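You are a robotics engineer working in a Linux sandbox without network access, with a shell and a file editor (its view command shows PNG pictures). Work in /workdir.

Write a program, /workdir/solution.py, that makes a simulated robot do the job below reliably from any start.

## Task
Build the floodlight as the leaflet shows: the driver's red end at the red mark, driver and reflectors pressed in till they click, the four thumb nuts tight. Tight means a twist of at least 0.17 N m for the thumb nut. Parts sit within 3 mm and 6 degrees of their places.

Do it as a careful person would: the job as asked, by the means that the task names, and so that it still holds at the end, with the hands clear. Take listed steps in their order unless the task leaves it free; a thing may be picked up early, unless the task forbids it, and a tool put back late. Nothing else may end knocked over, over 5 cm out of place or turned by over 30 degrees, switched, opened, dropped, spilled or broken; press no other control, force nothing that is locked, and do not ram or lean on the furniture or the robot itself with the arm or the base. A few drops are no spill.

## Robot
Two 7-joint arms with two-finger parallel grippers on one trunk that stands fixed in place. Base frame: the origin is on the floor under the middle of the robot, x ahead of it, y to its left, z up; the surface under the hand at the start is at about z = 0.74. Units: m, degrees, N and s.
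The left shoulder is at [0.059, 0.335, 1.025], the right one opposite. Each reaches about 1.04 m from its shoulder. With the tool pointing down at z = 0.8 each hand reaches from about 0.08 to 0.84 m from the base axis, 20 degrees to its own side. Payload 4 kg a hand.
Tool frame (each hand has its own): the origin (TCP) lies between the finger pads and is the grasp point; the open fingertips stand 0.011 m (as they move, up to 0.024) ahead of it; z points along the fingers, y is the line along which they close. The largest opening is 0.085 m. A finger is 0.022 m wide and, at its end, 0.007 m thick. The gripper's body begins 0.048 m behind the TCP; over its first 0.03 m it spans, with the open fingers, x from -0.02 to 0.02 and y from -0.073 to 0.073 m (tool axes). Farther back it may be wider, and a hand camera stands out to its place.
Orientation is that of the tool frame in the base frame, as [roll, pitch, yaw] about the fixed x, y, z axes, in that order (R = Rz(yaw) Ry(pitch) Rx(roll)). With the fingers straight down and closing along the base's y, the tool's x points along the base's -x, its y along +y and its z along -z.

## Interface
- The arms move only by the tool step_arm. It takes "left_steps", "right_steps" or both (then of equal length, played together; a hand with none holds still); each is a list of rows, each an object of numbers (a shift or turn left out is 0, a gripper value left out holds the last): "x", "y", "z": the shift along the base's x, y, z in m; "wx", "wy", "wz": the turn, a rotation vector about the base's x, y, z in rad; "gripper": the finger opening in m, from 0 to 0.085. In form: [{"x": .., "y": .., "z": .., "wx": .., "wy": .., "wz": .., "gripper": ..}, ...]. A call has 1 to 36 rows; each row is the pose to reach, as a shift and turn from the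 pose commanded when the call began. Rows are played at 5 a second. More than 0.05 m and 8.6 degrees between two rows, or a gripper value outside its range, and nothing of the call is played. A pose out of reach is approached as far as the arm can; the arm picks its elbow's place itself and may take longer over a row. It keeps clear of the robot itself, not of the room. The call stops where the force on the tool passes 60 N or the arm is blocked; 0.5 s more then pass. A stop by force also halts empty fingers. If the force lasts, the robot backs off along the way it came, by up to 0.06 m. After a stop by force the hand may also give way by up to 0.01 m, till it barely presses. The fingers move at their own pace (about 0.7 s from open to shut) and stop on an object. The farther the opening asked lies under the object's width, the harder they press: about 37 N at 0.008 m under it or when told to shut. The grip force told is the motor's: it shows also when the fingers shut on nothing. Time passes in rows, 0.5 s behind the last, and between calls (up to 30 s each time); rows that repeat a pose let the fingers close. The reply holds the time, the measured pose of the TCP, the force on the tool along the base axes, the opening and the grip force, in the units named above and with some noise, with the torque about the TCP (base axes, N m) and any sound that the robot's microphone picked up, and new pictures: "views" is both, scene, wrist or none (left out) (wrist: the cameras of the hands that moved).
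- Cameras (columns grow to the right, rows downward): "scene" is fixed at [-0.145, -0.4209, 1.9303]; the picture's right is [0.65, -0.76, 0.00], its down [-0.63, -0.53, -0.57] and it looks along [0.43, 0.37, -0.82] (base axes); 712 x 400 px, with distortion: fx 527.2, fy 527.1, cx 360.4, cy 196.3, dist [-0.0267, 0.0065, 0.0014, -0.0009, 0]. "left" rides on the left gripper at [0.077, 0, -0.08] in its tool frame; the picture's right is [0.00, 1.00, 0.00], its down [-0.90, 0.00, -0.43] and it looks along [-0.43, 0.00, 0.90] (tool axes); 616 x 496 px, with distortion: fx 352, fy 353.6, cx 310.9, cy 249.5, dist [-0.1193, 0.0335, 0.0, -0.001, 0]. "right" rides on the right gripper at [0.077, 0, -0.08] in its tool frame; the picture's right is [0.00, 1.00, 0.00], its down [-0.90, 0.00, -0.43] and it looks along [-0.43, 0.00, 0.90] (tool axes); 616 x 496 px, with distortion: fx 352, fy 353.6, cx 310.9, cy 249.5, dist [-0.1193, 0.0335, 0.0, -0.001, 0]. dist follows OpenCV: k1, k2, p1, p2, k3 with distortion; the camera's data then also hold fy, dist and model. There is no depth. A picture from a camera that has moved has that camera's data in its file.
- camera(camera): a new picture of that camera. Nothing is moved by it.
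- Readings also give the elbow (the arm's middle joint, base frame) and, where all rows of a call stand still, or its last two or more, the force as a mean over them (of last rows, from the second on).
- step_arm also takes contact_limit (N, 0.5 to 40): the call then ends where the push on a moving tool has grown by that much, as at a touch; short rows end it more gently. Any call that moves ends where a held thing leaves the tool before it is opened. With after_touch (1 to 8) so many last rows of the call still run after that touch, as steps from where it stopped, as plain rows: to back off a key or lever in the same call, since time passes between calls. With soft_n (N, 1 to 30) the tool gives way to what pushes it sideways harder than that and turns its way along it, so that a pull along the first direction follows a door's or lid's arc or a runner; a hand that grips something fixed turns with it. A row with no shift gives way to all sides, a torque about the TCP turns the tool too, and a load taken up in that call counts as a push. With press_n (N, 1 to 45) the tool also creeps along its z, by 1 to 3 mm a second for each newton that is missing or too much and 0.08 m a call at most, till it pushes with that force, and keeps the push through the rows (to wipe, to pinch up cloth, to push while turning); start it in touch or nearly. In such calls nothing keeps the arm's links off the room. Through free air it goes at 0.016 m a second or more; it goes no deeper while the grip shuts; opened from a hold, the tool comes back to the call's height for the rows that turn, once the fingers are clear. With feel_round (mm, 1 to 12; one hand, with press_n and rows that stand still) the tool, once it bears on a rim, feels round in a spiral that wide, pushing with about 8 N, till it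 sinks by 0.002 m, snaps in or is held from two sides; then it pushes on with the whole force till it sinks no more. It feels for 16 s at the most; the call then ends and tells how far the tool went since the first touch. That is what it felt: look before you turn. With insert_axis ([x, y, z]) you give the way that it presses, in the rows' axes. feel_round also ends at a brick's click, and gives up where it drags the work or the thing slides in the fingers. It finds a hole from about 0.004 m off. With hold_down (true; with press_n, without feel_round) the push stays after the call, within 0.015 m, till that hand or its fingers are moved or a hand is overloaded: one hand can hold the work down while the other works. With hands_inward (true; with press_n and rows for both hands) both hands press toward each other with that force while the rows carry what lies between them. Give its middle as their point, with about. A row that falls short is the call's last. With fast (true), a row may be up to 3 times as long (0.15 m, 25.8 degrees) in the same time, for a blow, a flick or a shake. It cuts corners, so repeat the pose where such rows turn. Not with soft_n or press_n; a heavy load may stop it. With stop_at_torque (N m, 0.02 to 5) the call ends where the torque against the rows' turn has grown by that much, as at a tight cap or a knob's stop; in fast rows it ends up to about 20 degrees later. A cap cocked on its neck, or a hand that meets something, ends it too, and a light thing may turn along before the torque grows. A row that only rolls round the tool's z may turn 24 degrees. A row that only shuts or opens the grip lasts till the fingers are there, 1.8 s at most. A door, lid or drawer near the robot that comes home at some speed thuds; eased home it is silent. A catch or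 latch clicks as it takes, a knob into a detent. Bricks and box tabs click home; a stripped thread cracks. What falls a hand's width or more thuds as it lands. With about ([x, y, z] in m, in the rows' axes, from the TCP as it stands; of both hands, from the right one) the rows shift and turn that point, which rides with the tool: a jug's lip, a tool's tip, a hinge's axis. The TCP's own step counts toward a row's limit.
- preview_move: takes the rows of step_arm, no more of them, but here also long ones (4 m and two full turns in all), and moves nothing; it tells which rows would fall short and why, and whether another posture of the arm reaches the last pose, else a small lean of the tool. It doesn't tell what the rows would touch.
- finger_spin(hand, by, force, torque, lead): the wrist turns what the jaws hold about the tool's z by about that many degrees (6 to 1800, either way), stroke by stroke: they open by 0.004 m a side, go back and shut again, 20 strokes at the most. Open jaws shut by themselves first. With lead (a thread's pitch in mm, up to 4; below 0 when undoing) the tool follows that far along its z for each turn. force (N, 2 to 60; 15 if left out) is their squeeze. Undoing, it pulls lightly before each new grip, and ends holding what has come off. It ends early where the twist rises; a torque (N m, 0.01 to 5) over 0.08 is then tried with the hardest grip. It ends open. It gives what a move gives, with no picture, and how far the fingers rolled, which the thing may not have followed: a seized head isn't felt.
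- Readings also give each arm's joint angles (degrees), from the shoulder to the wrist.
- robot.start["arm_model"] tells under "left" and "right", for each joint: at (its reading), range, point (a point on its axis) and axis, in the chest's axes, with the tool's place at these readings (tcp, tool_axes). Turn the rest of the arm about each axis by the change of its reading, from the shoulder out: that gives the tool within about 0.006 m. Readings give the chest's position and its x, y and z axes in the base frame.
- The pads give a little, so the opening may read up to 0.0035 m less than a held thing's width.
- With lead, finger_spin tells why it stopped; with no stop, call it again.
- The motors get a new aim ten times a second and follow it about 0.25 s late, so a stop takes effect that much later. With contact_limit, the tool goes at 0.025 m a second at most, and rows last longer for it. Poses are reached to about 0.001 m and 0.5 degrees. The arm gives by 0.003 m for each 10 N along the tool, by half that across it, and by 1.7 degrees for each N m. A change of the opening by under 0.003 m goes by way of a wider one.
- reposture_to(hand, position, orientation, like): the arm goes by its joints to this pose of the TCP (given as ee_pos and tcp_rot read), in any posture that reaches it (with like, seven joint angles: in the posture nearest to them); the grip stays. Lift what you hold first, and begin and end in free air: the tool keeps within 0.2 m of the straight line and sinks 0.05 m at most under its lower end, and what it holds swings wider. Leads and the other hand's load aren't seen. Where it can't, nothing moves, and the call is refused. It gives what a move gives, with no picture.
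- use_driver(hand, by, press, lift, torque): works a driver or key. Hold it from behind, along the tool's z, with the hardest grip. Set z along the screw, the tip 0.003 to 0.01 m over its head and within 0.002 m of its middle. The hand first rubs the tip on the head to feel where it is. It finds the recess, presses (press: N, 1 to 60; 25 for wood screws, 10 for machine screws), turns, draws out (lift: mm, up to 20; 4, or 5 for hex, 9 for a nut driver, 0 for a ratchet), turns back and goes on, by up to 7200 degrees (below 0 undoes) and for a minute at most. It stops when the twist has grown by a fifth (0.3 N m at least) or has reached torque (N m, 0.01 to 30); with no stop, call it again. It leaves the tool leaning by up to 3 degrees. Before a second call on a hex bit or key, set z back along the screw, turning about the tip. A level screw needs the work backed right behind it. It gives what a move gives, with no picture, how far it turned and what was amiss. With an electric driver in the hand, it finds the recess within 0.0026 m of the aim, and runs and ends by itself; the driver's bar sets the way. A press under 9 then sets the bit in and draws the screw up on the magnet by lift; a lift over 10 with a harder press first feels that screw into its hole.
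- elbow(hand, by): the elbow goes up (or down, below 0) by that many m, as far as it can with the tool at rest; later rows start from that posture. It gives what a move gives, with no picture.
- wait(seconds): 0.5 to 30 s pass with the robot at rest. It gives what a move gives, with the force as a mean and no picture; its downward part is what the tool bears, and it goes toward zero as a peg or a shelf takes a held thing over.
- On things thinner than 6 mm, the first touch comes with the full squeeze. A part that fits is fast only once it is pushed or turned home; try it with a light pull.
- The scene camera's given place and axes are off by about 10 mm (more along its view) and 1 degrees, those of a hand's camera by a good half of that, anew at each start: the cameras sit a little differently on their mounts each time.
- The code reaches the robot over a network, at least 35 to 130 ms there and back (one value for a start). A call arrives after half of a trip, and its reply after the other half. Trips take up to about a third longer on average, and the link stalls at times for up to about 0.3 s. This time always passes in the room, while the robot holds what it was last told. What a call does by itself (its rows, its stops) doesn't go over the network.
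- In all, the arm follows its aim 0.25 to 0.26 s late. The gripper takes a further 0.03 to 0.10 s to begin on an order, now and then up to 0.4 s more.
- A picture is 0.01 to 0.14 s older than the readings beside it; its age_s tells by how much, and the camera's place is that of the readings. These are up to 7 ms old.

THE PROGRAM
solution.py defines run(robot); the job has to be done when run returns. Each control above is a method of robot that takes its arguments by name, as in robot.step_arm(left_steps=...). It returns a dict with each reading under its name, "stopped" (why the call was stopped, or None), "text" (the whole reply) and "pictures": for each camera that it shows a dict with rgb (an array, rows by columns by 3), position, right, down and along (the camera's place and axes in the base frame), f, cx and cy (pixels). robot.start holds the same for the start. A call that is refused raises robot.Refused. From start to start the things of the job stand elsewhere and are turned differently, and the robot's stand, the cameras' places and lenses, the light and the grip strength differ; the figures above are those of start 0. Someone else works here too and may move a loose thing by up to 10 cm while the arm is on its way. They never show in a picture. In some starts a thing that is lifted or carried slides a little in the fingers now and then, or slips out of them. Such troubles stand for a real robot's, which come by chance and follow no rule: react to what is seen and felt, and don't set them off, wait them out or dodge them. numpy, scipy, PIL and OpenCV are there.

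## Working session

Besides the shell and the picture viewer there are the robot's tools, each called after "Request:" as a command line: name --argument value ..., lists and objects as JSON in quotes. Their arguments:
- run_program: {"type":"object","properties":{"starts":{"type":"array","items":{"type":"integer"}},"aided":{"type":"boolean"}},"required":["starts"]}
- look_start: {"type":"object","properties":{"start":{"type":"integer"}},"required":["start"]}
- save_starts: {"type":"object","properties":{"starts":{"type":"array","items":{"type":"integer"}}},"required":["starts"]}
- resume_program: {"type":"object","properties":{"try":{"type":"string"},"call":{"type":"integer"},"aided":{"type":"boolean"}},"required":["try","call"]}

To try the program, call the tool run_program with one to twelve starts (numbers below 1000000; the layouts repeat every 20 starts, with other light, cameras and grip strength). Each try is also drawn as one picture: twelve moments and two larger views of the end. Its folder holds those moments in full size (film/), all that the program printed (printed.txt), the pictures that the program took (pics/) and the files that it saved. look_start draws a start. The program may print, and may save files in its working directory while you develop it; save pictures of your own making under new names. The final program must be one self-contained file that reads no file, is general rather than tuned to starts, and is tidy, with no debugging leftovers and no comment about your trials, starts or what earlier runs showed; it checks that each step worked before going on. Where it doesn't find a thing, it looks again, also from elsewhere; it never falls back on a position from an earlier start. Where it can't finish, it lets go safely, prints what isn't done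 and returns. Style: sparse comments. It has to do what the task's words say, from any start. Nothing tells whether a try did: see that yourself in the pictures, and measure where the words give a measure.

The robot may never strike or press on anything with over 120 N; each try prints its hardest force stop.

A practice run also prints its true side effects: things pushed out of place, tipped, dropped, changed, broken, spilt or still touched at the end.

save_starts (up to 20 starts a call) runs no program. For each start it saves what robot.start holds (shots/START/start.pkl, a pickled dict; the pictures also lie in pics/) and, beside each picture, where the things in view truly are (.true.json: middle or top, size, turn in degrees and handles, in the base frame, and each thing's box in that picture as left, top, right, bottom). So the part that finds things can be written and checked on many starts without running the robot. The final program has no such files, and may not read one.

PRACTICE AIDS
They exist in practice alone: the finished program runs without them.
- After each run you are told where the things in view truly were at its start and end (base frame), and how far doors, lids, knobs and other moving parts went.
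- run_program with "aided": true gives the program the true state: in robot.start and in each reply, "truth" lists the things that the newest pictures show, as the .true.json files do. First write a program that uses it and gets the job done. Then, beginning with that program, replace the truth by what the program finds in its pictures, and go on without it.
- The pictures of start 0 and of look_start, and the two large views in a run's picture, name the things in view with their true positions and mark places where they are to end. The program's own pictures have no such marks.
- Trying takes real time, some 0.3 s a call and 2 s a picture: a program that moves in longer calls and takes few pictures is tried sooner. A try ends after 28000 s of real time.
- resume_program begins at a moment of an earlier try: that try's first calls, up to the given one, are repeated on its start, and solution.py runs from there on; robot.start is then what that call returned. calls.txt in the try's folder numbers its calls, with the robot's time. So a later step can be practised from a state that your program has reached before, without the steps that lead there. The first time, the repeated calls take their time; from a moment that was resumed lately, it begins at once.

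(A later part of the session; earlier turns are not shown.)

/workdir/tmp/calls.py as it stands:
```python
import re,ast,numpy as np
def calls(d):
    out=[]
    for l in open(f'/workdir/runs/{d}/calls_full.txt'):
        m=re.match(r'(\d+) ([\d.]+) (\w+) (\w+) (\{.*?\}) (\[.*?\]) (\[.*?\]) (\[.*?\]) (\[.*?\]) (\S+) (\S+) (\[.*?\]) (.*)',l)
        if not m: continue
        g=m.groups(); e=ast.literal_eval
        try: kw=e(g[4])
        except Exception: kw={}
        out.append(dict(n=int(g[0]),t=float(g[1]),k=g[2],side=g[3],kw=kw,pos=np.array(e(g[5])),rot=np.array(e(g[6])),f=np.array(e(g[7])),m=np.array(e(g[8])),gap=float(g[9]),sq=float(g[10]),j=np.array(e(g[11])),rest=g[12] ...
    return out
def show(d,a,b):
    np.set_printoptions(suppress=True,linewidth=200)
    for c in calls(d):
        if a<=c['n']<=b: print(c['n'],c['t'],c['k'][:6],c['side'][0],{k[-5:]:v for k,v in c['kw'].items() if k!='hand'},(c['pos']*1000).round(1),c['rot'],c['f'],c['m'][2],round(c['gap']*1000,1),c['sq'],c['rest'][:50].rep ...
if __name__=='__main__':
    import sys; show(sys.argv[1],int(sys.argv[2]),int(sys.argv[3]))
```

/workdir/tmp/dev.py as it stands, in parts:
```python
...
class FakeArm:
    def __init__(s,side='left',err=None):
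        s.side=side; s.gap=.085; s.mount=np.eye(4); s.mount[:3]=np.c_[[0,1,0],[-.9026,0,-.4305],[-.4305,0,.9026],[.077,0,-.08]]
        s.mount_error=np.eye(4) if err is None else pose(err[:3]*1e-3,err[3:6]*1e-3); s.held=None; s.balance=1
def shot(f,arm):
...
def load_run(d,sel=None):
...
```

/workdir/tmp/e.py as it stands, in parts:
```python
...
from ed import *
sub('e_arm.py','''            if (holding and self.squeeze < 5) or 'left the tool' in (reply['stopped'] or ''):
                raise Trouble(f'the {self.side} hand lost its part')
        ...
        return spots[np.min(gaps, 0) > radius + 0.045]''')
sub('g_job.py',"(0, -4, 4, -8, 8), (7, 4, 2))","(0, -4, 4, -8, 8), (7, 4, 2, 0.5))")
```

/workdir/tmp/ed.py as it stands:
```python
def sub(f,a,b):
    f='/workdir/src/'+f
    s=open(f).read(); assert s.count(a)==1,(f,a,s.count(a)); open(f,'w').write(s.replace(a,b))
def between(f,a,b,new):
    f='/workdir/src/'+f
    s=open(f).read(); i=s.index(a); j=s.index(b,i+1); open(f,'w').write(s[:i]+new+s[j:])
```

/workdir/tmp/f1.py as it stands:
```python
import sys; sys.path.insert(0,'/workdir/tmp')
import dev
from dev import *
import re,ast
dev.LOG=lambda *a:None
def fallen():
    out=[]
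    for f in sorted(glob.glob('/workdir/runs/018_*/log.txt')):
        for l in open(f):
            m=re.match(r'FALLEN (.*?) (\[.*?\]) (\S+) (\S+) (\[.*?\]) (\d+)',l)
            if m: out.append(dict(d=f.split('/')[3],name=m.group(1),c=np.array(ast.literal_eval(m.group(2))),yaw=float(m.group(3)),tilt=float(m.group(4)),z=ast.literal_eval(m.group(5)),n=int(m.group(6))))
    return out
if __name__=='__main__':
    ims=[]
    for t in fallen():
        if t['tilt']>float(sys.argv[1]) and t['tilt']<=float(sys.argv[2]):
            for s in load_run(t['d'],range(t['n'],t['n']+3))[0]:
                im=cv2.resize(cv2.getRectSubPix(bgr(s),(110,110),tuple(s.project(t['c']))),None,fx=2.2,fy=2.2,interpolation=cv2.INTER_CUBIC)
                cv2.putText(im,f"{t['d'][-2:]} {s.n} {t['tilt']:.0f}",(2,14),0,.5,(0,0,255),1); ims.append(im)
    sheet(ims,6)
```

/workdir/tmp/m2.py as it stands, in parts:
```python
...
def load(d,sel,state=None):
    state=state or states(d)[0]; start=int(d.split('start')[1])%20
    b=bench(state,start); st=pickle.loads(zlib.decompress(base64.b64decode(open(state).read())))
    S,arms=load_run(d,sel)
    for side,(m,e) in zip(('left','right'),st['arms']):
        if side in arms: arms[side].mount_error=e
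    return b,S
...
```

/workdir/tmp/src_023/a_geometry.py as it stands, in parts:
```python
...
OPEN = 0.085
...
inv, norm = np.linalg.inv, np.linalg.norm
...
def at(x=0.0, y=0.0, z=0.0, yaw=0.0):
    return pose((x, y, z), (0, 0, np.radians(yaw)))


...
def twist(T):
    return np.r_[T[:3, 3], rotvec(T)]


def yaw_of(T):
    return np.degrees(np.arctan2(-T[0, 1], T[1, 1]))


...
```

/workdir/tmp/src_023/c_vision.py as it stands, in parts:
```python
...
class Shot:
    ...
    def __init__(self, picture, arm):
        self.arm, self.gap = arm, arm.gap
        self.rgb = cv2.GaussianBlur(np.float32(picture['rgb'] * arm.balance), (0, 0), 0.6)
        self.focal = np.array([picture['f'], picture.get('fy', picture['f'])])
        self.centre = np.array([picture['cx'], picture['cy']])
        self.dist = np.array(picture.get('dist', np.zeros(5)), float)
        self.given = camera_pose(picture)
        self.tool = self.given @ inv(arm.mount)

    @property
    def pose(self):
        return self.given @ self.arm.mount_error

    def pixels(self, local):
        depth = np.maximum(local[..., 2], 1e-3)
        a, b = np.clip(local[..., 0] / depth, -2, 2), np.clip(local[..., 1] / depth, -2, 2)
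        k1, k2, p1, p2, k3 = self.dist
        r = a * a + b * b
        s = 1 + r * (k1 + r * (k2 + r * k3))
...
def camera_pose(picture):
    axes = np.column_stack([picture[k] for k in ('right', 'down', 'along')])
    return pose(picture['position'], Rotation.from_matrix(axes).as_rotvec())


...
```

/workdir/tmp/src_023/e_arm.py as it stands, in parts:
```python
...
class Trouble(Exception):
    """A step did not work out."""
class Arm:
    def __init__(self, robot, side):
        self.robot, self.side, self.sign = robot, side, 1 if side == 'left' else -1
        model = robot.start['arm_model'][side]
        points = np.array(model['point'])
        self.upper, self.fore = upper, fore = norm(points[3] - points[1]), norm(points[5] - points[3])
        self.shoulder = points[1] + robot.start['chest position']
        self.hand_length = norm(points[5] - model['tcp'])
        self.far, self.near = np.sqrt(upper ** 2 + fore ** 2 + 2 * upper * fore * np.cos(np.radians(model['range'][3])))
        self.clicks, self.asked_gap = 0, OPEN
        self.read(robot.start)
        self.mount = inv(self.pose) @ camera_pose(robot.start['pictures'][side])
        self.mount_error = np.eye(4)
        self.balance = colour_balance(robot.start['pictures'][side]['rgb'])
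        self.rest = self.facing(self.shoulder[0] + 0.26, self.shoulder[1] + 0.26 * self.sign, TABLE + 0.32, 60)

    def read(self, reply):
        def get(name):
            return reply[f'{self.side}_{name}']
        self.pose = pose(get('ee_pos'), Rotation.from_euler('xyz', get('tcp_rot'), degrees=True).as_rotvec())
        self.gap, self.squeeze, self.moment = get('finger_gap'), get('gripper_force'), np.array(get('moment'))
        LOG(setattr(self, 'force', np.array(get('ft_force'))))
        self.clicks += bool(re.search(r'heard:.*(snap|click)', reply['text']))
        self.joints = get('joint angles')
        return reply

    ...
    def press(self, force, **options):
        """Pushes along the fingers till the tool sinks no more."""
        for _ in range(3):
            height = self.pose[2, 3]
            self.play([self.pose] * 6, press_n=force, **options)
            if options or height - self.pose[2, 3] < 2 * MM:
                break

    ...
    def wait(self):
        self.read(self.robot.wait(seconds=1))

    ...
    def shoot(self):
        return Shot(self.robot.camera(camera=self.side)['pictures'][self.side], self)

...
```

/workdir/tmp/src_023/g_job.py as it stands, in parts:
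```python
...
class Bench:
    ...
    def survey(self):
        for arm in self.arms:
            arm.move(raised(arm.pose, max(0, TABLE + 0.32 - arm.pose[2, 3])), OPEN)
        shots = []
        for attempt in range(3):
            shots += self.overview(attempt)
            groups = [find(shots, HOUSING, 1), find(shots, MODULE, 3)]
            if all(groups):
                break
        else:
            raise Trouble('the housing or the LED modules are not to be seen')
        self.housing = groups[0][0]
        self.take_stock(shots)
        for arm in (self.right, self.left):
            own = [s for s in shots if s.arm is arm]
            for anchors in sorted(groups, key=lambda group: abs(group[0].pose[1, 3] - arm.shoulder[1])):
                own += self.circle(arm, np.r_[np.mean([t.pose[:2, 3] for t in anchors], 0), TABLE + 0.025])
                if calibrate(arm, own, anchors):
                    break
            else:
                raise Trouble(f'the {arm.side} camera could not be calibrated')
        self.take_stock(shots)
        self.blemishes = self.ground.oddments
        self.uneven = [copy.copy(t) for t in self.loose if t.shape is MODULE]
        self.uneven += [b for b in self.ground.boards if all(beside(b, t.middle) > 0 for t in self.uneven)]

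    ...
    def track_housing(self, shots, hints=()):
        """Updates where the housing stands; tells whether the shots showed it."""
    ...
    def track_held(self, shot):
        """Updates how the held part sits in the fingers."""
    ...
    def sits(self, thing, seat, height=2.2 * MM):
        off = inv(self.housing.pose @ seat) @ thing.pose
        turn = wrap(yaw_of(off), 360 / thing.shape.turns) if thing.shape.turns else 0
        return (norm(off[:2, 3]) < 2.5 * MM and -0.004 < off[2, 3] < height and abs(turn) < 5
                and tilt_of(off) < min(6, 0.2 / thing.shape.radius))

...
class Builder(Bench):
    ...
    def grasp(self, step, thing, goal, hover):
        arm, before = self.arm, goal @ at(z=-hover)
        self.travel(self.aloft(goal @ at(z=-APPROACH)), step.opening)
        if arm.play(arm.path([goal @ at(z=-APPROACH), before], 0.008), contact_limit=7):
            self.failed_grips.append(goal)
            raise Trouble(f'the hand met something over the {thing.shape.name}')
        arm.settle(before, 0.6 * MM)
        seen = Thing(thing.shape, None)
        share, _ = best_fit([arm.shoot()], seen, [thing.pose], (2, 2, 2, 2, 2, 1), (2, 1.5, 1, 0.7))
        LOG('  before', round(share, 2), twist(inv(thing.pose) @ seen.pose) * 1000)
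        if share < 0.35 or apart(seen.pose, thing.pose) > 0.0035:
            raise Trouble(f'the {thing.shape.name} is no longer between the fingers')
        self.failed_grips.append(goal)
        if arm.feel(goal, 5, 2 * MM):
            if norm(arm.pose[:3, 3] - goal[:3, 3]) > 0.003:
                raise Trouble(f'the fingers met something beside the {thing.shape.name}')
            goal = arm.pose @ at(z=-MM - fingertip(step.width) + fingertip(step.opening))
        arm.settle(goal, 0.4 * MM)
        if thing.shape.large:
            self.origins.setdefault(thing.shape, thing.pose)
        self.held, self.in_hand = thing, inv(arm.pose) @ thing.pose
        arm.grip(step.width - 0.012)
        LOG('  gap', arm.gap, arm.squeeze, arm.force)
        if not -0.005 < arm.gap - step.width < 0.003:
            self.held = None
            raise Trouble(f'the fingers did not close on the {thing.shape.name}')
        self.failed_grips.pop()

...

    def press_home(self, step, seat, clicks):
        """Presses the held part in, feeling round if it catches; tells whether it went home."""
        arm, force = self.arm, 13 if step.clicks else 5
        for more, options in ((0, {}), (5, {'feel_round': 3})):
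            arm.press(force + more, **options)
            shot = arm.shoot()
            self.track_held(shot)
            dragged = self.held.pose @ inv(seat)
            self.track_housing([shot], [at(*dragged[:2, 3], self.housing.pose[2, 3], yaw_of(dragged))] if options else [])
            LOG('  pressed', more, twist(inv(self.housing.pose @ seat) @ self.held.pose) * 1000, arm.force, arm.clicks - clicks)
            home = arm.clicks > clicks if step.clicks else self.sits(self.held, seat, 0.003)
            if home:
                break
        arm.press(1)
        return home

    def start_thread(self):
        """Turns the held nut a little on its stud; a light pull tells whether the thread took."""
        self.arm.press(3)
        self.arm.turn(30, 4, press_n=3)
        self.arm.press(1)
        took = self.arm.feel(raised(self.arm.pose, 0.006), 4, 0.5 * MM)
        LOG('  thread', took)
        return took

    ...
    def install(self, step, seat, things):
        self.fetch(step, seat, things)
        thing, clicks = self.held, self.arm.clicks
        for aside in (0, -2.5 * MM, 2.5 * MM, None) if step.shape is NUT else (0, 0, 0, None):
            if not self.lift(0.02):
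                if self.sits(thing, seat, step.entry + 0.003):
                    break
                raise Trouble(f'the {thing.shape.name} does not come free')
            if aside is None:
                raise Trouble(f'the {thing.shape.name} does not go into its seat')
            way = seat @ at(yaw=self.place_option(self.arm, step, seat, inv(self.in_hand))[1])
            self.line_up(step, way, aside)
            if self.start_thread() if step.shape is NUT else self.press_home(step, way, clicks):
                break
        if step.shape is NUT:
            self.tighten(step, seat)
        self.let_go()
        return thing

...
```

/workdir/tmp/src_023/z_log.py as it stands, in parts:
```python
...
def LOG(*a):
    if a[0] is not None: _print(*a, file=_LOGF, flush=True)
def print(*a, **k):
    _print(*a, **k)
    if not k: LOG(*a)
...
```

```bash
cd /workdir; for f in runs/02[123]_*/log.txt; do awk -v f=$f '/^(driver|LED|reflector|seal|cover|thumb)/{cur=$1} /pressed 0/{ if(cur=="seal"||cur=="cover") print substr(f,6,12), cur, $0}' $f; done | cut -c1-110 | sort -k2,2 -s
```

```text
021_start22/ cover   pressed 0 [ 0.6 -1.7 12.7 -3.5 -4.6  0.3] [0.5 0.3 3.1] 0
021_start22/ cover   pressed 0 [ 0.3 -0.7  0.4 -2.7 -2.8  4. ] [ 0.4 -0.7  2. ] 0
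021_start23/ cover   pressed 0 [-0.   0.4  0.7  1.1 -1.3 -2.2] [0.2 0.  2.7] 0
021_start24/ cover   pressed 0 [-0.4  0.8 -0.1 -4.2 -4.1  2. ] [-1.3 -0.2 -0.6] 0
021_start25/ cover   pressed 0 [  0.4  -1.    8.3  -5.2 -51.7  -4.6] [ 0.2 -2.7  2. ] 0
021_start26/ cover   pressed 0 [ 0.9 -0.1 -0.4 -2.3 -1.8 -0.4] [2.1 1.  1. ] 0
021_start29/ cover   pressed 0 [ 1.  -0.5  0.3 -4.3 -2.9 -0.3] [-1.5 -0.5  2.8] 0
021_start30/ cover   pressed 0 [ 0.6 -0.5  0.3 -3.4  1.5 -0.9] [-0.6 -0.2  2.4] 0
021_start31/ cover   pressed 0 [ 0.  -1.   0.3  5.   0.   0.8] [-0.1  1.2  2. ] 0
021_start34/ cover   pressed 0 [-0.2 -0.4  0.1 -1.9 -3.3  4.5] [-1.1  0.8 -2.3] 0
021_start39/ cover   pressed 0 [ 0.7  0.5  0.3  2.1 -3.1 -1.2] [-3.2  0.4  0.6] 0
022_start32/ cover   pressed 0 [-1.2 -0.6  0.2 -1.2  1.2  0.4] [-2.3  2.1  0.9] 0
022_start33/ cover   pressed 0 [-0.4 -0.8  0.5  5.9  1.4 -5.7] [-2.7 -0.1  2.3] 0
022_start35/ cover   pressed 0 [-0.3 -0.6  0.3 -4.2 -0.6  0.6] [-1.2  0.4  0.5] 0
022_start37/ cover   pressed 0 [ 0.8  1.   0.  -1.1 -0.6  0.5] [3.6 0.9 1.5] 0
022_start38/ cover   pressed 0 [-0.9  0.4  0.5  1.3  1.8  0.2] [-0.4  0.6  1.4] 0
022_start40/ cover   pressed 0 [ 0.1  0.2  0.4 -5.8 -2.6  2.7] [-0.6  0.9  0.2] 0
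022_start41/ cover   pressed 0 [-0.2 -0.5  0.4 -4.4  1.  -3. ] [-0.2 -0.5  2. ] 0
022_start47/ cover   pressed 0 [-0.8 -0.1  0.6 -2.6  1.6  2. ] [-2.7  0.9  3.3] 0
022_start48/ cover   pressed 0 [-1.   0.3  0.5  4.9  0.6 -0.6] [ 0.5  2.6 -1.1] 0
023_start36/ cover   pressed 0 [ 0.2  0.8  0.2  1.3  0.2 -1.4] [0.6 2.6 3. ] 0
023_start43/ cover   pressed 0 [-0.5 -0.7  0.3  3.4  1.2  2.3] [ 0.1 -0.3  0.4] 0
023_start45/ cover   pressed 0 [-0.4  0.7  0.1 -8.6  0.9  3. ] [-0.7  0.4  2.3] 0
023_start46/ cover   pressed 0 [-0.5  1.1  0.1 -1.1  0.4  0.9] [-1.4  1.8  2.4] 0
023_start49/ cover   pressed 0 [ 0.8  1.1  0.3 -1.8 -1.2  0.5] [-0.8  0.9  1.6] 0
023_start50/ cover   pressed 0 [ 0.8  0.3  0.5  7.4 -0.2  0.4] [ 0.  -0.4  2.8] 0
023_start51/ cover   pressed 0 [ 0.2 -0.8  0.4  3.8  1.8 -3.5] [ 0.6 -0.1  3.7] 0
023_start54/ cover   pressed 0 [ 1.   0.2  0.1 -1.  -2.9  0.6] [-1.   0.1  3.7] 0
021_start22/ seal   pressed 0 [ 0.6 -0.8  3.6 -9.8 -3.1  0.5] [ 1.  -2.2  4.1] 0
021_start23/ seal   pressed 0 [-0.3  1.   0.3  0.  -7.  -0.4] [-1.8  0.3  4.8] 0
021_start24/ seal   pressed 0 [ 0.6 -0.6  1.9  1.1  0.9 -3.5] [-0.6  1.2  2.9] 0
021_start25/ seal   pressed 0 [  0.2  -1.5  17.1  -5.8 -10.3   3.1] [-0.6 -0.4  5.1] 0
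021_start26/ seal   pressed 0 [-0.8  0.   0.4  4.9  3.3  1.3] [0.5 2.5 4.9] 0
021_start29/ seal   pressed 0 [-0.7  0.3  0.1 -8.6  2.8 -0.8] [-0.7  1.4  4.3] 0
021_start30/ seal   pressed 0 [-0.6 -0.6  1.   1.6  6.3 -0.3] [-0.8  0.9  6.1] 0
021_start31/ seal   pressed 0 [  0.9   0.6   0.9 -13.2  17.8  -1.8] [-3.5  0.7  2.3] 0
021_start34/ seal   pressed 0 [ 0.5  0.8  0.  -6.3  1.9 -1.6] [-0.8  0.9  2.7] 0
021_start39/ seal   pressed 0 [-0.3 -0.2  0.9 -9.3  6.3 -3.3] [-0.5 -0.3  5.2] 0
022_start32/ seal   pressed 0 [ 0.9  0.4 -0.2 -6.6  7.1 -2.2] [-1.2  1.3  3.3] 0
022_start33/ seal   pressed 0 [ 0.8  0.8  0.2 -8.1  3.1  0.4] [-1.8  0.7  6. ] 0
022_start35/ seal   pressed 0 [  0.3   0.7   0.1 -10.9  12.1  -0.3] [ 0.2 -0.2  5.2] 0
022_start37/ seal   pressed 0 [-1.8 -0.5 17.6 -7.5  4.   3.3] [-0.2  0.6  3. ] 0
022_start38/ seal   pressed 0 [-0.6  0.1  0.3 -0.5 -4.7  2.6] [-0.2  0.4  2.9] 0
022_start40/ seal   pressed 0 [ 0.2  0.7  0.7  0.8 -2.   4.4] [-0.8  0.5  3.1] 0
022_start41/ seal   pressed 0 [ 0.1 -0.8  1.4 -4.2 12.1  0.2] [-0.4 -0.1  4.5] 0
022_start47/ seal   pressed 0 [0.9 0.5 0.1 3.8 0.9 0.7] [-1.7  2.1  5.4] 0
022_start48/ seal   pressed 0 [  1.   -0.8   3.2 -37.2  19.4  -4.8] [0.1 0.  2.4] 0
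023_start36/ seal   pressed 0 [-0.7 -0.3  0.8  2.9  4.3 -1.5] [0.8 1.3 3.5] 0
023_start43/ seal   pressed 0 [ 0.3  0.1  0.7 -8.2  4.4  5.6] [0.  0.2 4.4] 0
023_start45/ seal   pressed 0 [ 0.9  0.5  0.1 -7.4  3.9 -0.7] [0.4 0.  2.2] 0
023_start46/ seal   pressed 0 [-0.2 -1.4 17.5 -6.7 12.2  2.4] [ 1.1 -1.9  5.1] 0
023_start46/ seal   pressed 0 [-0.3 -1.4 16.4 -8.6 19.6  5.2] [-0.3  0.3  3. ] 0
023_start46/ seal   pressed 0 [-0.4 -1.7 17.6 -6.1  4.9  4.3] [0.1 1.1 3.2] 0
023_start46/ seal   pressed 0 [ 0.8 -1.1 15.  -3.4  7.1  1.2] [0.4 2.9 1.3] 0
023_start49/ seal   pressed 0 [-0.7 -1.6 17.7 -7.2  7.   2.6] [0.5 0.3 3.4] 0
023_start49/ seal   pressed 0 [-0.9 -2.2 17.9 -8.2  4.3 -0.1] [-0.3  0.2  4.2] 0
023_start50/ seal   pressed 0 [-0.7 -0.2  1.2 -6.8  1.  -3.4] [ 1.1 -1.7  3.6] 0
023_start51/ seal   pressed 0 [ 0.2  0.5  0.1 -6.6  3.3  2.5] [0.  2.  6.1] 0
023_start54/ seal   pressed 0 [-1.2 -0.6 -0.6  0.1  4.7 -3.4] [-0.8  0.8  6.1] 0
```

```bash
cd /workdir/tmp; cat > h4.py <<'E'
from f1 import *
S,_=load_run('023_start49',[122,123,124,125,126])
for s in S: print(s.n, s.tool[:3,3]*1000, Rotation.from_matrix(s.tool[:3,:3]).as_euler('xyz',degrees=True))
E
python3 h4.py; cd ..; python3 tmp/calls.py 023_start49 410 423;  grep -E "stage|held|housing|pressed" runs/023_start49/log.txt | sed -n '/held 121/,/held 126/p'
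```

```text
122 [568.53  97.56 856.95] [179.9   -0.41  -4.33]
123 [570.04  96.41 837.67] [179.8    0.05  -3.85]
124 [569.86  96.41 828.96] [179.94   0.04  -3.85]
125 [569.58  96.71 824.81] [179.8    0.3   -3.76]
126 [571.81  97.22 816.29] [-179.68    4.42   -3.57]
410 860.3 step_a l {'steps': 3} [498.8 372.5 779.5] [ 180.     0.  -101.1] [ 0.4  0.  -0.2] 0.03 27.9 0.0 
411 862.0 step_a l {'steps': 3} [498.7 372.5 779.4] [ 180.     0.  -101.1] [-0.7 -0.6  0.1] 0.04 17.8 32.7 
412 867.5 step_a l {'steps': 24, 'limit': 7} [497.7 372.6 799.7] [-179.9    0.  -101.1] [ 0.3 -0.2 -0.1] 0.02 17.8 33.2 
414 872.2 step_a l {'steps': 19} [569.4  98.9 857. ] [-179.9   -0.5   -4.3] [ 0.4  0.  -0.7] 0.05 17.8 33.0 
416 874.1 step_a l {'steps': 5} [571.7  99.6 836.2] [-179.8   -0.5   -3.8] [ 0.  -0.3 -1.2] 0.02 17.8 33.1 
417 875.3 step_a l {'steps': 3} [570.6  97.9 837.6] [180.   -0.1  -3.8] [-0.1  0.7 -1.2] -0.01 17.8 33.4 
419 877.3 step_a l {'steps': 4} [570.4  98.2 828. ] [-179.5    0.1   -3.8] [-1.   0.1 -0.5] -0.01 17.8 32.6 
420 878.6 step_a l {'steps': 3} [570.6  98.1 828.8] [-179.8   -0.1   -3.8] [-0.1  0.1 -0.9] 0.02 17.8 32.2 
422 881.1 step_a l {'steps': 28, 'limit': 4} [570.6  98.1 824.9] [180.    0.1  -3.7] [0.2 0.4 0.6] 0.03 17.8 33.2 stopped in row 8 (left hand): the force on the too
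423 882.9 step_a l {'steps': 6, 'ess_n': 5} [570.4  98.1 824.8] [180.    0.1  -3.7] [0.5 0.3 3.4] 0.06 17.8 32.4 
  held 121 0.8 [-0.6  0.6 -0.2 -7.3  9.9 -1.8] 
     stage 0.81 [-0.5  0.1  0.2  2.5 -6.4 -0.1]
  held 122 0.81 [-0.5  0.1  0.2  2.5 -6.4 -0.1] 
  housing 0.91 471 [ 0.3  1.3  0.6  0.3 -0.2  2.2]
     stage 0.89 [-0.1  0.   0.1 -0.2 -1.5 -0.7]
  held 123 0.89 [-0.1  0.   0.1 -0.2 -1.5 -0.7] 
  housing 0.87 382 [-0.3 -0.1  0.3  0.1 -0.2 -0.1]
     stage 0.87 [-0.   0.  -0.   0.4 -0.  -0.2]
  held 124 0.87 [-0.   0.  -0.   0.4 -0.  -0.2] 
  housing 0.87 357 [-0.   0.2  0.3  0.1 -0.2 -0. ]
     stage 0.89 [-0.  -0.   0.1 -0.4  0.2 -0.3]
  held 125 0.89 [-0.  -0.   0.1 -0.4  0.2 -0.3] 
  housing 0.86 347 [ 0.2 -0.2  0.  -0.  -0.2 -0.5]
  pressed 0 [-0.7 -1.6 17.7 -7.2  7.   2.6] [0.5 0.3 3.4] 0
  !! 425 stopped in row 6 (left hand): it sank and bears again, or is held from two sides; the commanded pose is now the measured one ['the left tool went since the first touch: [0.0021, 0.0005, -0.0086]', 'stopped in row 6 (left hand): it sank and bears again, or is held from two sides; the commanded pose is now the measured one']
     stage 0.81 [-0.1  0.1  0.1  1.7 19.9 -1.7]
  held 126 0.81 [-0.1  0.1  0.1  1.7 19.9 -1.7] 
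```

```bash
cd /workdir/tmp; cat > h5.py <<'E'
from f1 import *
from calls import calls
def pairs(d):
    C={c['n']:c for c in calls(d)}; N=max(C); cams=[n for n in range(1,N) if n not in C]
    F=sorted(glob.glob(f'/workdir/runs/{d}/v*pkl')); out=[]
    for n,f in zip(cams,F):
        e=pickle.load(open(f,'rb')); c=C.get(n-1)
        if c is None or c['side']!=e['side']: continue
        tool=camera_pose(e)@inv(e['mount']); P=pose(c['pos'],Rotation.from_euler('xyz',c['rot'],degrees=True).as_rotvec())
        out.append((n,e['side'],P,tool,c,e))
    return out
if __name__=='__main__':
  for n,side,P,tool,c,e in pairs(sys.argv[1])[::4]:
    print(n,side[0],(P[:3,3]*1000).round(),round(yaw_of(P)),'tool',twist(inv(P)@tool)*1000,'base',(tool[:3,3]-P[:3,3])*1000,e.get('age_s'))
E
python3 h5.py 023_start49
```

```text
7 l [ 350.  500. 1070.] 90 tool [ 0.29  0.92 -0.01 -2.89 -0.11  1.8 ] base [-0.92 -0.29  0.01] 0.039
15 l [ 550.  300. 1070.] 90 tool [ 0.45  1.22  0.25 -3.53  0.65  1.86] base [-1.22 -0.46 -0.24] 0.053
25 r [ 350.   40. 1070.] -90 tool [ 0.79 -0.9  -0.51 -0.58 -2.69  0.42] base [-0.9   0.79  0.51] 0.033
33 r [ 521. -206.  892.] 0 tool [ 0.31  0.02 -0.15  1.04  0.37 -0.13] base [-0.34  0.02  0.06] 0.052
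41 r [ 539. -225.  848.] -116 tool [ 0.75 -1.42 -0.53 -1.59 -2.58 -0.04] base [-0.96  1.29  0.54] 0.045
50 l [578.  51. 893.] -111 tool [-1.34  0.7   0.37 -2.01 -3.44  0.54] base [ 0.17 -1.54 -0.08] 0.035
62 r [ 607. -187.  797.] -102 tool [ 0.7  -1.18 -0.67 -0.21 -2.16  0.92] base [-0.99  0.91  0.72] 0.04
77 r [564.   4. 802.] -4 tool [ 0.15  0.19  0.02 -0.07  0.13  0.24] base [-0.14  0.2  -0.02] 0.031
91 l [546. -86. 869.] 93 tool [ 0.76  1.24  0.01 -2.89  0.6   0.69] base [-1.2  -0.82 -0.01] 0.05
102 l [618.  56. 805.] 175 tool [-0.55  1.51 -0.4  -3.2  -1.73  0.64] base [-0.67 -1.46  0.41] 0.041
124 r [ 550. -218.  850.] -87 tool [ 0.79 -1.02 -0.21 -0.34 -2.69  0.21] base [-1.05  0.74  0.21] 0.054
141 r [569.  59. 842.] -5 tool [ 0.15  0.03 -0.18  0.58  0.14  1.02] base [-0.15  0.04  0.18] 0.029
162 r [567.  62. 842.] -4 tool [0.06 0.03 0.11 0.66 0.97 0.48] base [-0.05  0.04 -0.11] 0.055
175 r [ 554. -290.  798.] -87 tool [ 0.7  -1.06 -0.11 -0.47 -2.71  0.01] base [-1.09  0.65  0.11] 0.028
190 r [517.  66. 781.] -4 tool [-0.03  0.14  0.04  1.18  1.03 -0.31] base [ 0.05  0.14 -0.04] 0.024
204 l [386.  71. 785.] 82 tool [ 0.3   1.04 -0.   -2.33  0.07  0.69] base [-1.07 -0.15  0.01] 0.037
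223 l [ 350.  100. 1070.] 90 tool [ 0.66  1.04 -0.15 -3.29  2.01  1.69] base [-1.04 -0.66  0.15] 0.045
233 r [ 350. -360. 1070.] -90 tool [ 0.34 -1.16 -0.85  0.2  -0.99  0.74] base [-1.16  0.35  0.84] 0.039
241 r [ 550. -161. 1071.] -90 tool [ 0.89 -1.06  0.1   0.67 -3.4   1.03] base [-1.06  0.89 -0.1 ] 0.039
251 l [491.  75. 811.] 165 tool [-0.67  1.47 -0.01 -4.22 -1.6   0.09] base [-1.   -1.25 -0.23] 0.038
267 l [616.  55. 808.] 176 tool [-0.66  1.73 -0.24 -4.45 -2.1   1.48] base [-0.78 -1.68  0.23] 0.022
286 r [ 627. -346.  868.] -113 tool [ 0.86 -1.57 -0.38 -1.36 -2.24  0.64] base [-1.12  1.4   0.37] 0.03
297 r [564.  64. 818.] -4 tool [ 0.26 -0.    0.05 -0.04  0.28  0.27] base [-0.26  0.02 -0.03] 0.027
315 r [ 369. -396.  846.] -127 tool [ 0.4  -1.29 -0.09 -1.25 -3.41  0.27] base [-0.78  1.1   0.09] 0.052
330 r [516.  64. 851.] -4 tool [ 0.   -0.23 -0.23  0.64  0.52 -0.5 ] base [-0.02 -0.23  0.23] 0.045
350 r [516.  66. 860.] -4 tool [ 0.04  0.14 -0.12  0.82  0.26 -0.38] base [-0.03  0.15  0.12] 0.031
368 l [499. 373. 800.] 79 tool [ 0.43  1.02  0.39 -3.48  1.62  0.57] base [-1.08 -0.23 -0.39] 0.022
381 l [ 550.  101. 1070.] 90 tool [ 0.48  1.21 -0.12 -2.49  1.02  1.81] base [-1.2  -0.49  0.12] 0.03
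391 r [ 350. -159. 1070.] -90 tool [ 0.59 -0.97 -0.21 -0.88 -2.19  1.01] base [-0.97  0.59  0.2 ] 0.053
399 r [ 549. -360. 1070.] -90 tool [ 1.28 -0.71 -0.42 -0.11 -3.26  0.23] base [-0.71  1.28  0.42] 0.031
413 l [498. 373. 800.] 79 tool [ 0.58  0.83  0.21 -3.41  0.23  0.45] base [-0.92 -0.41 -0.22] 0.043
424 l [570.  98. 825.] 176 tool [-0.73  1.44 -0.01 -3.44 -3.51  1.02] base [-0.82 -1.39  0.01] 0.053
434 l [570.  98. 836.] 176 tool [-0.49  1.66 -0.14 -3.67 -1.41  0.6 ] base [-0.61 -1.63  0.11] 0.035
453 l [575. 101. 867.] 176 tool [-0.5   1.45 -0.35 -3.81 -3.21  0.43] base [-0.58 -1.41  0.39] 0.034
465 l [694. 400. 820.] 72 tool [ 0.52  0.51 -0.21 -1.68  1.02  1.76] base [-0.6  -0.34  0.32] 0.032
481 l [566.  39. 837.] 176 tool [-0.76  1.53  0.04 -3.66 -2.49  0.13] base [-0.86 -1.48 -0.03] 0.031
495 r [ 468. -143.  788.] -98 tool [ 0.97 -0.78 -0.23 -0.8  -1.66  0.67] base [-0.65  1.07  0.23] 0.042
508 r [475. -13. 836.] -94 tool [ 0.84 -1.14 -0.29 -0.26 -3.52 -0.02] base [-1.08  0.92  0.28] 0.038
538 r [476. -13. 885.] 144 tool [-0.56 -1.25 -0.08 -4.05  0.2   0.02] base [0.3  1.34 0.08] 0.024
552 l [ 386. -264.  795.] 45 tool [ 0.48  0.61  0.13 -1.    1.3   1.21] base [-0.77  0.09 -0.13] 0.044
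569 l [657.  92. 830.] -25 tool [-0.31  0.02  0.09  1.24 -1.31 -0.29] base [ 0.29 -0.11 -0.09] 0.051
597 r [ 429. -308.  874.] -90 tool [ 0.66 -1.   -0.13 -0.32 -2.5   0.34] base [-1.    0.66  0.13] 0.024
611 r [642. -32. 875.] -95 tool [ 0.61 -0.84 -0.39  0.2  -2.85  0.6 ] base [-0.77  0.69  0.39] 0.032
635 r [645. -31. 823.] 34 tool [-0.11 -0.03 -0.06 -0.23  1.75  0.72] base [0.11 0.04 0.06] 0.033
659 l [ 392. -237.  894.] 0 tool [-0.15  0.06 -0.05  0.11 -1.1   1.59] base [0.15 0.06 0.05] 0.034
672 l [485. 111. 842.] 84 tool [ 0.38  0.96  0.42 -2.93  0.05  1.21] base [-0.99 -0.35 -0.35] 0.049
699 l [484. 108. 824.] 19 tool [0.19 0.19 0.06 0.09 0.76 1.39] base [-0.24  0.12 -0.06] 0.051
```

```bash
cd /workdir/tmp; cat > h6.py <<'E'
from h5 import *
for d in sorted(glob.glob('/workdir/runs/02[23]_*')):
  d=d.split('/')[-1]; A=pairs(d); o=d
  for side in ('left','right'):
    B=[a for a in A if a[1]==side]
    tw=np.array([twist(inv(P)@tool)*1000 for n,s,P,tool,c,e in B])
    # model: tool_pos = P_pos + b + R m ; R_tool = Rb R Rm
    M=np.vstack([np.c_[P[:3,:3].T,np.eye(3)] for n,s,P,tool,c,e in B])
    x,*_=np.linalg.lstsq(M,tw[:,:3].ravel(),rcond=.05); r=(tw[:,:3].ravel()-M@x).reshape(-1,3).std(0)
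    y,*_=np.linalg.lstsq(M,tw[:,3:].ravel(),rcond=.05); q=(tw[:,3:].ravel()-M@y).reshape(-1,3).std(0)
    print(d,side[0],'max',norm(tw[:,:2],axis=1).max().round(1),'base',x[:3],'res',r,'rot',y[:3],'res',q)
E
python3 h6.py
```

```text
022_start32 l max 1.4 base [0.35 0.45 0.05] res [0.16 0.16 0.17] rot [ 0.02 -0.59 -0.08] res [0.53 0.5  0.49]
022_start32 r max 1.8 base [-0.13 -0.79  0.02] res [0.19 0.16 0.18] rot [ 0.02 -0.57 -0.05] res [0.49 0.55 0.55]
022_start33 l max 1.5 base [0.41 0.53 0.09] res [0.15 0.15 0.15] rot [-0.39  0.7  -0.38] res [0.58 0.56 0.52]
022_start33 r max 2.2 base [-0.34 -1.04  0.18] res [0.17 0.2  0.16] rot [-0.29  0.91 -0.47] res [0.54 0.53 0.52]
022_start35 l max 1.2 base [-0.38  0.14 -0.16] res [0.17 0.19 0.18] rot [-1.57 -0.05  0.09] res [0.59 0.57 0.57]
022_start35 r max 2.0 base [ 0.7  -0.22 -0.14] res [0.18 0.16 0.2 ] rot [-1.52  0.07  0.53] res [0.54 0.61 0.55]
022_start36 l max 1.7 base [-0.62 -0.09 -0.13] res [0.18 0.16 0.15] rot [-0.35  0.15  0.43] res [0.57 0.53 0.55]
022_start36 r max 2.0 base [ 0.75  0.38 -0.19] res [0.16 0.17 0.19] rot [-0.35  0.14  0.47] res [0.62 0.6  0.52]
022_start37 l max 2.1 base [-0.69 -0.21  0.14] res [0.16 0.17 0.2 ] rot [-1.87  2.08 -0.44] res [0.5  0.53 0.52]
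022_start37 r max 0.9 base [0.42 0.35 0.22] res [0.18 0.15 0.23] rot [-1.85  1.89  0.19] res [0.52 0.53 0.45]
022_start38 l max 1.7 base [ 0.62 -0.43  0.02] res [0.16 0.17 0.16] rot [ 0.76 -1.03 -0.56] res [0.56 0.5  0.55]
022_start38 r max 1.5 base [-0.78  0.35 -0.9 ] res [0.21 0.2  0.13] rot [ 1.25 -0.85  0.09] res [1.   1.74 0.51]
022_start40 l max 1.1 base [ 0.24 -0.27  0.06] res [0.17 0.15 0.16] rot [ 0.63  1.56 -0.31] res [0.51 0.54 0.59]
022_start40 r max 1.9 base [-0.82  0.17 -0.09] res [0.15 0.16 0.17] rot [0.49 1.65 0.01] res [0.56 0.57 0.52]
022_start41 l max 1.4 base [ 0.01  0.66 -0.01] res [0.16 0.15 0.16] rot [0.26 0.62 0.46] res [0.6  0.51 0.54]
022_start41 r max 2.1 base [ 0.3  -0.88  0.1 ] res [0.14 0.17 0.13] rot [0.17 0.57 0.02] res [0.49 0.49 0.52]
022_start47 l max 1.6 base [ 0.57 -0.03 -0.05] res [0.17 0.18 0.17] rot [ 0.46 -1.01  0.25] res [0.52 0.56 0.56]
022_start47 r max 1.6 base [-0.63 -0.11 -0.  ] res [0.17 0.16 0.16] rot [ 0.49 -1.14 -0.3 ] res [0.46 0.5  0.48]
022_start48 l max 1.8 base [ 0.36 -0.58 -0.3 ] res [0.18 0.14 0.14] rot [-0.26 -0.97  0.06] res [0.62 0.52 0.54]
022_start48 r max 1.7 base [-0.65  0.4   0.01] res [0.18 0.16 0.2 ] rot [-0.24 -0.93 -0.01] res [0.53 0.6  0.51]
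023_start36 l max 1.6 base [-0.61 -0.08 -0.02] res [0.17 0.17 0.17] rot [-0.39  0.22 -0.39] res [0.68 0.58 0.55]
023_start36 r max 1.8 base [0.77 0.36 0.04] res [0.13 0.17 0.18] rot [-0.38  0.19 -0.33] res [0.58 0.54 0.56]
023_start42 l max 1.4 base [ 0.32 -0.54  0.03] res [0.17 0.17 0.2 ] rot [ 0.06  0.17 -0.46] res [0.54 0.57 0.64]
023_start42 r max 1.8 base [-0.79  0.48  0.  ] res [0.17 0.15 0.2 ] rot [ 0.11  0.2  -0.33] res [0.49 0.46 0.56]
023_start43 l max 1.2 base [-0.42 -0.09 -0.03] res [0.15 0.15 0.16] rot [ 0.54 -1.03  0.5 ] res [0.52 0.52 0.55]
023_start43 r max 2.0 base [ 0.57  0.55 -0.1 ] res [0.13 0.17 0.16] rot [ 0.49 -0.89  0.03] res [0.58 0.58 0.48]
023_start44 l max 1.7 base [0.62 0.11 0.13] res [0.17 0.16 0.18] rot [ 1.07 -0.11 -0.09] res [0.5  0.54 0.56]
023_start44 r max 1.7 base [-0.87 -0.31 -0.05] res [0.17 0.18 0.19] rot [ 1.   -0.02  0.07] res [0.78 0.54 0.68]
023_start45 l max 1.6 base [ 0.18 -0.73  0.05] res [0.18 0.16 0.19] rot [-0.53 -0.27  0.36] res [0.54 0.51 0.72]
023_start45 r max 2.4 base [-0.57  0.75  0.05] res [0.17 0.21 0.21] rot [-0.43 -0.27 -0.01] res [0.63 0.59 0.48]
023_start46 l max 1.7 base [ 0.01 -0.59 -0.04] res [0.15 0.15 0.2 ] rot [ 0.44  0.59 -0.43] res [0.53 0.62 0.52]
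023_start46 r max 2.1 base [-0.51  0.76 -0.04] res [0.17 0.17 0.18] rot [0.44 0.43 0.03] res [0.56 0.56 0.89]
023_start49 l max 2.0 base [-0.32 -0.8  -0.03] res [0.18 0.17 0.2 ] rot [-1.97  1.3  -0.49] res [0.63 0.57 0.63]
023_start49 r max 1.9 base [-0.23  0.83  0.12] res [0.22 0.19 0.23] rot [-2.11  1.23 -0.1 ] res [0.67 0.58 0.47]
023_start50 l max 1.6 base [-0.58  0.37 -0.  ] res [0.18 0.16 0.17] rot [ 1.25  1.11 -0.24] res [0.57 0.57 0.84]
023_start50 r max 1.4 base [0.72 0.01 0.08] res [0.13 0.14 0.18] rot [1.05 1.08 0.33] res [1.07 0.76 1.22]
023_start51 l max 1.2 base [ 0.29  0.39 -0.08] res [0.18 0.14 0.18] rot [-0.55 -0.43 -0.02] res [0.63 0.58 0.56]
023_start51 r max 1.7 base [ 0.09 -0.75  0.11] res [0.17 0.19 0.18] rot [-0.88 -0.51  0.2 ] res [0.55 0.49 0.53]
023_start54 l max 1.6 base [-0.73  0.13  0.13] res [0.15 0.15 0.17] rot [ 0.46  1.17 -0.27] res [0.52 0.52 0.56]
023_start54 r max 1.5 base [0.83 0.29 0.03] res [0.16 0.15 0.17] rot [ 0.4   1.29 -0.14] res [0.51 0.54 0.47]
```

```bash
cd /workdir
cd tmp; cat > e30.py <<'E'
from ed import *
sub('e_arm.py',"        self.clicks, self.asked_gap = 0, OPEN\n","        self.clicked, self.asked_gap, self.bias = False, OPEN, np.zeros(6)\n")
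sub('e_arm.py',"""        self.pose = pose(get('ee_pos'), Rotation.from_euler('xyz', get('tcp_rot'), degrees=True).as_rotvec())
""","""        turn = Rotation.from_rotvec(self.bias[3:]) * Rotation.from_euler('xyz', get('tcp_rot'), degrees=True)
        self.pose = pose(self.bias[:3] + get('ee_pos'), turn.as_rotvec())
""")
sub('e_arm.py',"self.clicks += bool(","self.clicked |= bool(")
sub('e_arm.py',"""    @property
    def holding(self):""",'''    def reconcile(self, shots):
        """Takes out the small constant offset between the readings and the camera's data."""
        gaps = np.array([twist(inv(shot.reading) @ shot.tool) for shot in shots])
        model = np.vstack([np.c_[shot.reading[:3, :3].T, np.eye(3)] for shot in shots])
        shift, turn = (np.linalg.lstsq(model, gap.ravel(), rcond=0.15)[0] for gap in (gaps[:, :3], gaps[:, 3:]))
        self.bias, self.mount = np.r_[shift[:3], turn[:3]], pose(shift[3:], turn[3:]) @ self.mount
        self.wait()

    @property
    def holding(self):''')
sub('c_vision.py',"self.arm, self.gap = arm, arm.gap\n","self.arm, self.gap, self.reading = arm, arm.gap, arm.pose\n")
sub('g_job.py',"""                raise Trouble(f'the {arm.side} camera could not be calibrated')
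""","""                raise Trouble(f'the {arm.side} camera could not be calibrated')
            arm.reconcile(own)
            LOG('fine bias', arm.bias * 1000)
""")
# clicks
sub('g_job.py',"        self.held, self.in_hand = thing, inv(arm.pose) @ thing.pose\n","        self.held, self.in_hand, arm.clicked = thing, inv(arm.pose) @ thing.pose, False\n")
between('g_job.py',"    def press_home(","    def start_thread",'''    def press_home(self, step, seat):
        """Presses the held part in, feeling round if it catches; tells whether it went home."""
        arm, force = self.arm, 13 if step.clicks else 5
        for more, options in ((0, {}), (5, {'feel_round': 3})):
            arm.press(force + more, **options)
            shot, home = arm.shoot(), step.clicks and arm.clicked
            if not home:
                self.track_held(shot)
            dragged = shot.tool @ self.in_hand @ inv(seat)
            self.track_housing([shot], [at(*dragged[:2, 3], self.housing.pose[2, 3], yaw_of(dragged))] if options else [])
            LOG('  pressed', more, twist(inv(self.housing.pose @ seat) @ shot.tool @ self.in_hand) * 1000, arm.force, arm.clicked)
            home = home or (not step.clicks and self.sits(self.held, seat, 0.003))
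            if home:
                break
        arm.press(1)
        return home or (step.clicks and arm.clicked)

''')
sub('g_job.py',"        thing, clicks = self.held, self.arm.clicks\n","        thing = self.held\n")
sub('g_job.py',"self.press_home(step, way, clicks)","self.press_home(step, way)")
E
python3 e30.py; sed -i 's/s.held=None; s.balance=1/s.held=None; s.balance=1; s.pose=np.eye(4)/' dev.py
cat > h7.py <<'E'
from h5 import *
for d in sorted(glob.glob('/workdir/runs/02[3]_*')):
  d=d.split('/')[-1]; A=pairs(d)
  for side in ('left','right'):
    B=[a for a in A if a[1]==side]; k=sum(a[0]<56 for a in B)
    tw=np.array([twist(inv(P)@tool)*1000 for n,s,P,tool,c,e in B])
    M=np.vstack([np.c_[P[:3,:3].T,np.eye(3)] for n,s,P,tool,c,e in B])
    x,_,_,sv=np.linalg.lstsq(M[:33],tw[:11,:3].ravel(),rcond=.15); r=np.sqrt(((tw[:,:3].ravel()-M@x).reshape(-1,3)**2).mean(0))
    print(d,side[0],k,x,r,sv/sv[0])
E
python3 h7.py
```

```text
023_start36 l 11 [-0.56 -0.09  0.03 -0.68  0.51  0.02] [0.17 0.17 0.18] [1.   0.91 0.91 0.43 0.42 0.06]
023_start36 r 11 [ 0.84  0.32  0.01  0.76 -0.42 -0.02] [0.13 0.17 0.19] [1.   0.91 0.91 0.43 0.42 0.06]
023_start42 l 13 [ 0.36 -0.5   0.06  0.29  0.44 -0.01] [0.18 0.18 0.2 ] [1.   0.91 0.91 0.43 0.43 0.06]
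023_start42 r 11 [-0.84  0.5  -0.01 -0.73 -0.45  0.11] [0.18 0.15 0.22] [1.   0.91 0.91 0.43 0.42 0.06]
023_start43 l 12 [-0.5  -0.08 -0.05 -0.44 -0.15  0.07] [0.17 0.17 0.17] [1.   0.91 0.91 0.43 0.43 0.06]
023_start43 r 11 [ 0.58  0.52 -0.14  0.72 -0.5   0.13] [0.13 0.19 0.17] [1.   0.91 0.91 0.43 0.42 0.06]
023_start44 l 11 [ 0.53  0.22  0.14  0.72  0.05 -0.2 ] [0.18 0.22 0.21] [1.   0.91 0.9  0.43 0.43 0.06]
023_start44 r 12 [-0.88 -0.29 -0.03 -0.55  0.33  0.03] [0.17 0.18 0.2 ] [1.   0.91 0.91 0.43 0.42 0.06]
023_start45 l 12 [ 0.28 -0.74  0.16  0.2   0.94 -0.08] [0.2  0.18 0.25] [1.   0.91 0.91 0.43 0.43 0.06]
023_start45 r 11 [-0.56  0.69  0.1  -0.82 -0.8   0.04] [0.18 0.22 0.21] [1.   0.91 0.91 0.43 0.42 0.06]
023_start46 l 11 [-0.03 -0.58 -0.   -0.08  0.77  0.08] [0.15 0.15 0.2 ] [1.   0.91 0.91 0.43 0.43 0.06]
023_start46 r 12 [-0.43  0.67 -0.   -0.46 -0.76  0.11] [0.2  0.19 0.18] [1.   0.91 0.91 0.43 0.42 0.06]
023_start49 l 11 [-0.32 -0.91 -0.01 -0.4   0.85  0.14] [0.19 0.21 0.21] [1.   0.91 0.91 0.43 0.42 0.06]
023_start49 r 12 [-0.3   0.86  0.25 -0.06 -0.78 -0.15] [0.24 0.19 0.28] [1.   0.91 0.9  0.43 0.43 0.06]
023_start50 l 12 [-0.59  0.33  0.01 -0.62 -0.17 -0.01] [0.21 0.18 0.18] [1.   0.91 0.91 0.43 0.42 0.06]
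023_start50 r 11 [ 0.75  0.    0.09  0.73 -0.12 -0.14] [0.13 0.15 0.18] [1.   0.91 0.91 0.43 0.42 0.06]
023_start51 l 12 [ 0.25  0.41 -0.07  0.16 -0.32  0.02] [0.19 0.14 0.19] [1.   0.91 0.91 0.43 0.42 0.06]
023_start51 r 11 [ 0.16 -0.86  0.06  0.3   0.73 -0.17] [0.2  0.22 0.18] [1.   0.91 0.91 0.43 0.42 0.06]
023_start54 l 11 [-0.8   0.23  0.14 -0.51  0.06 -0.15] [0.16 0.18 0.18] [1.   0.91 0.91 0.43 0.43 0.06]
023_start54 r 12 [ 0.87  0.25  0.02  0.51 -0.33 -0.02] [0.16 0.17 0.17] [1.   0.91 0.91 0.43 0.42 0.06]
```

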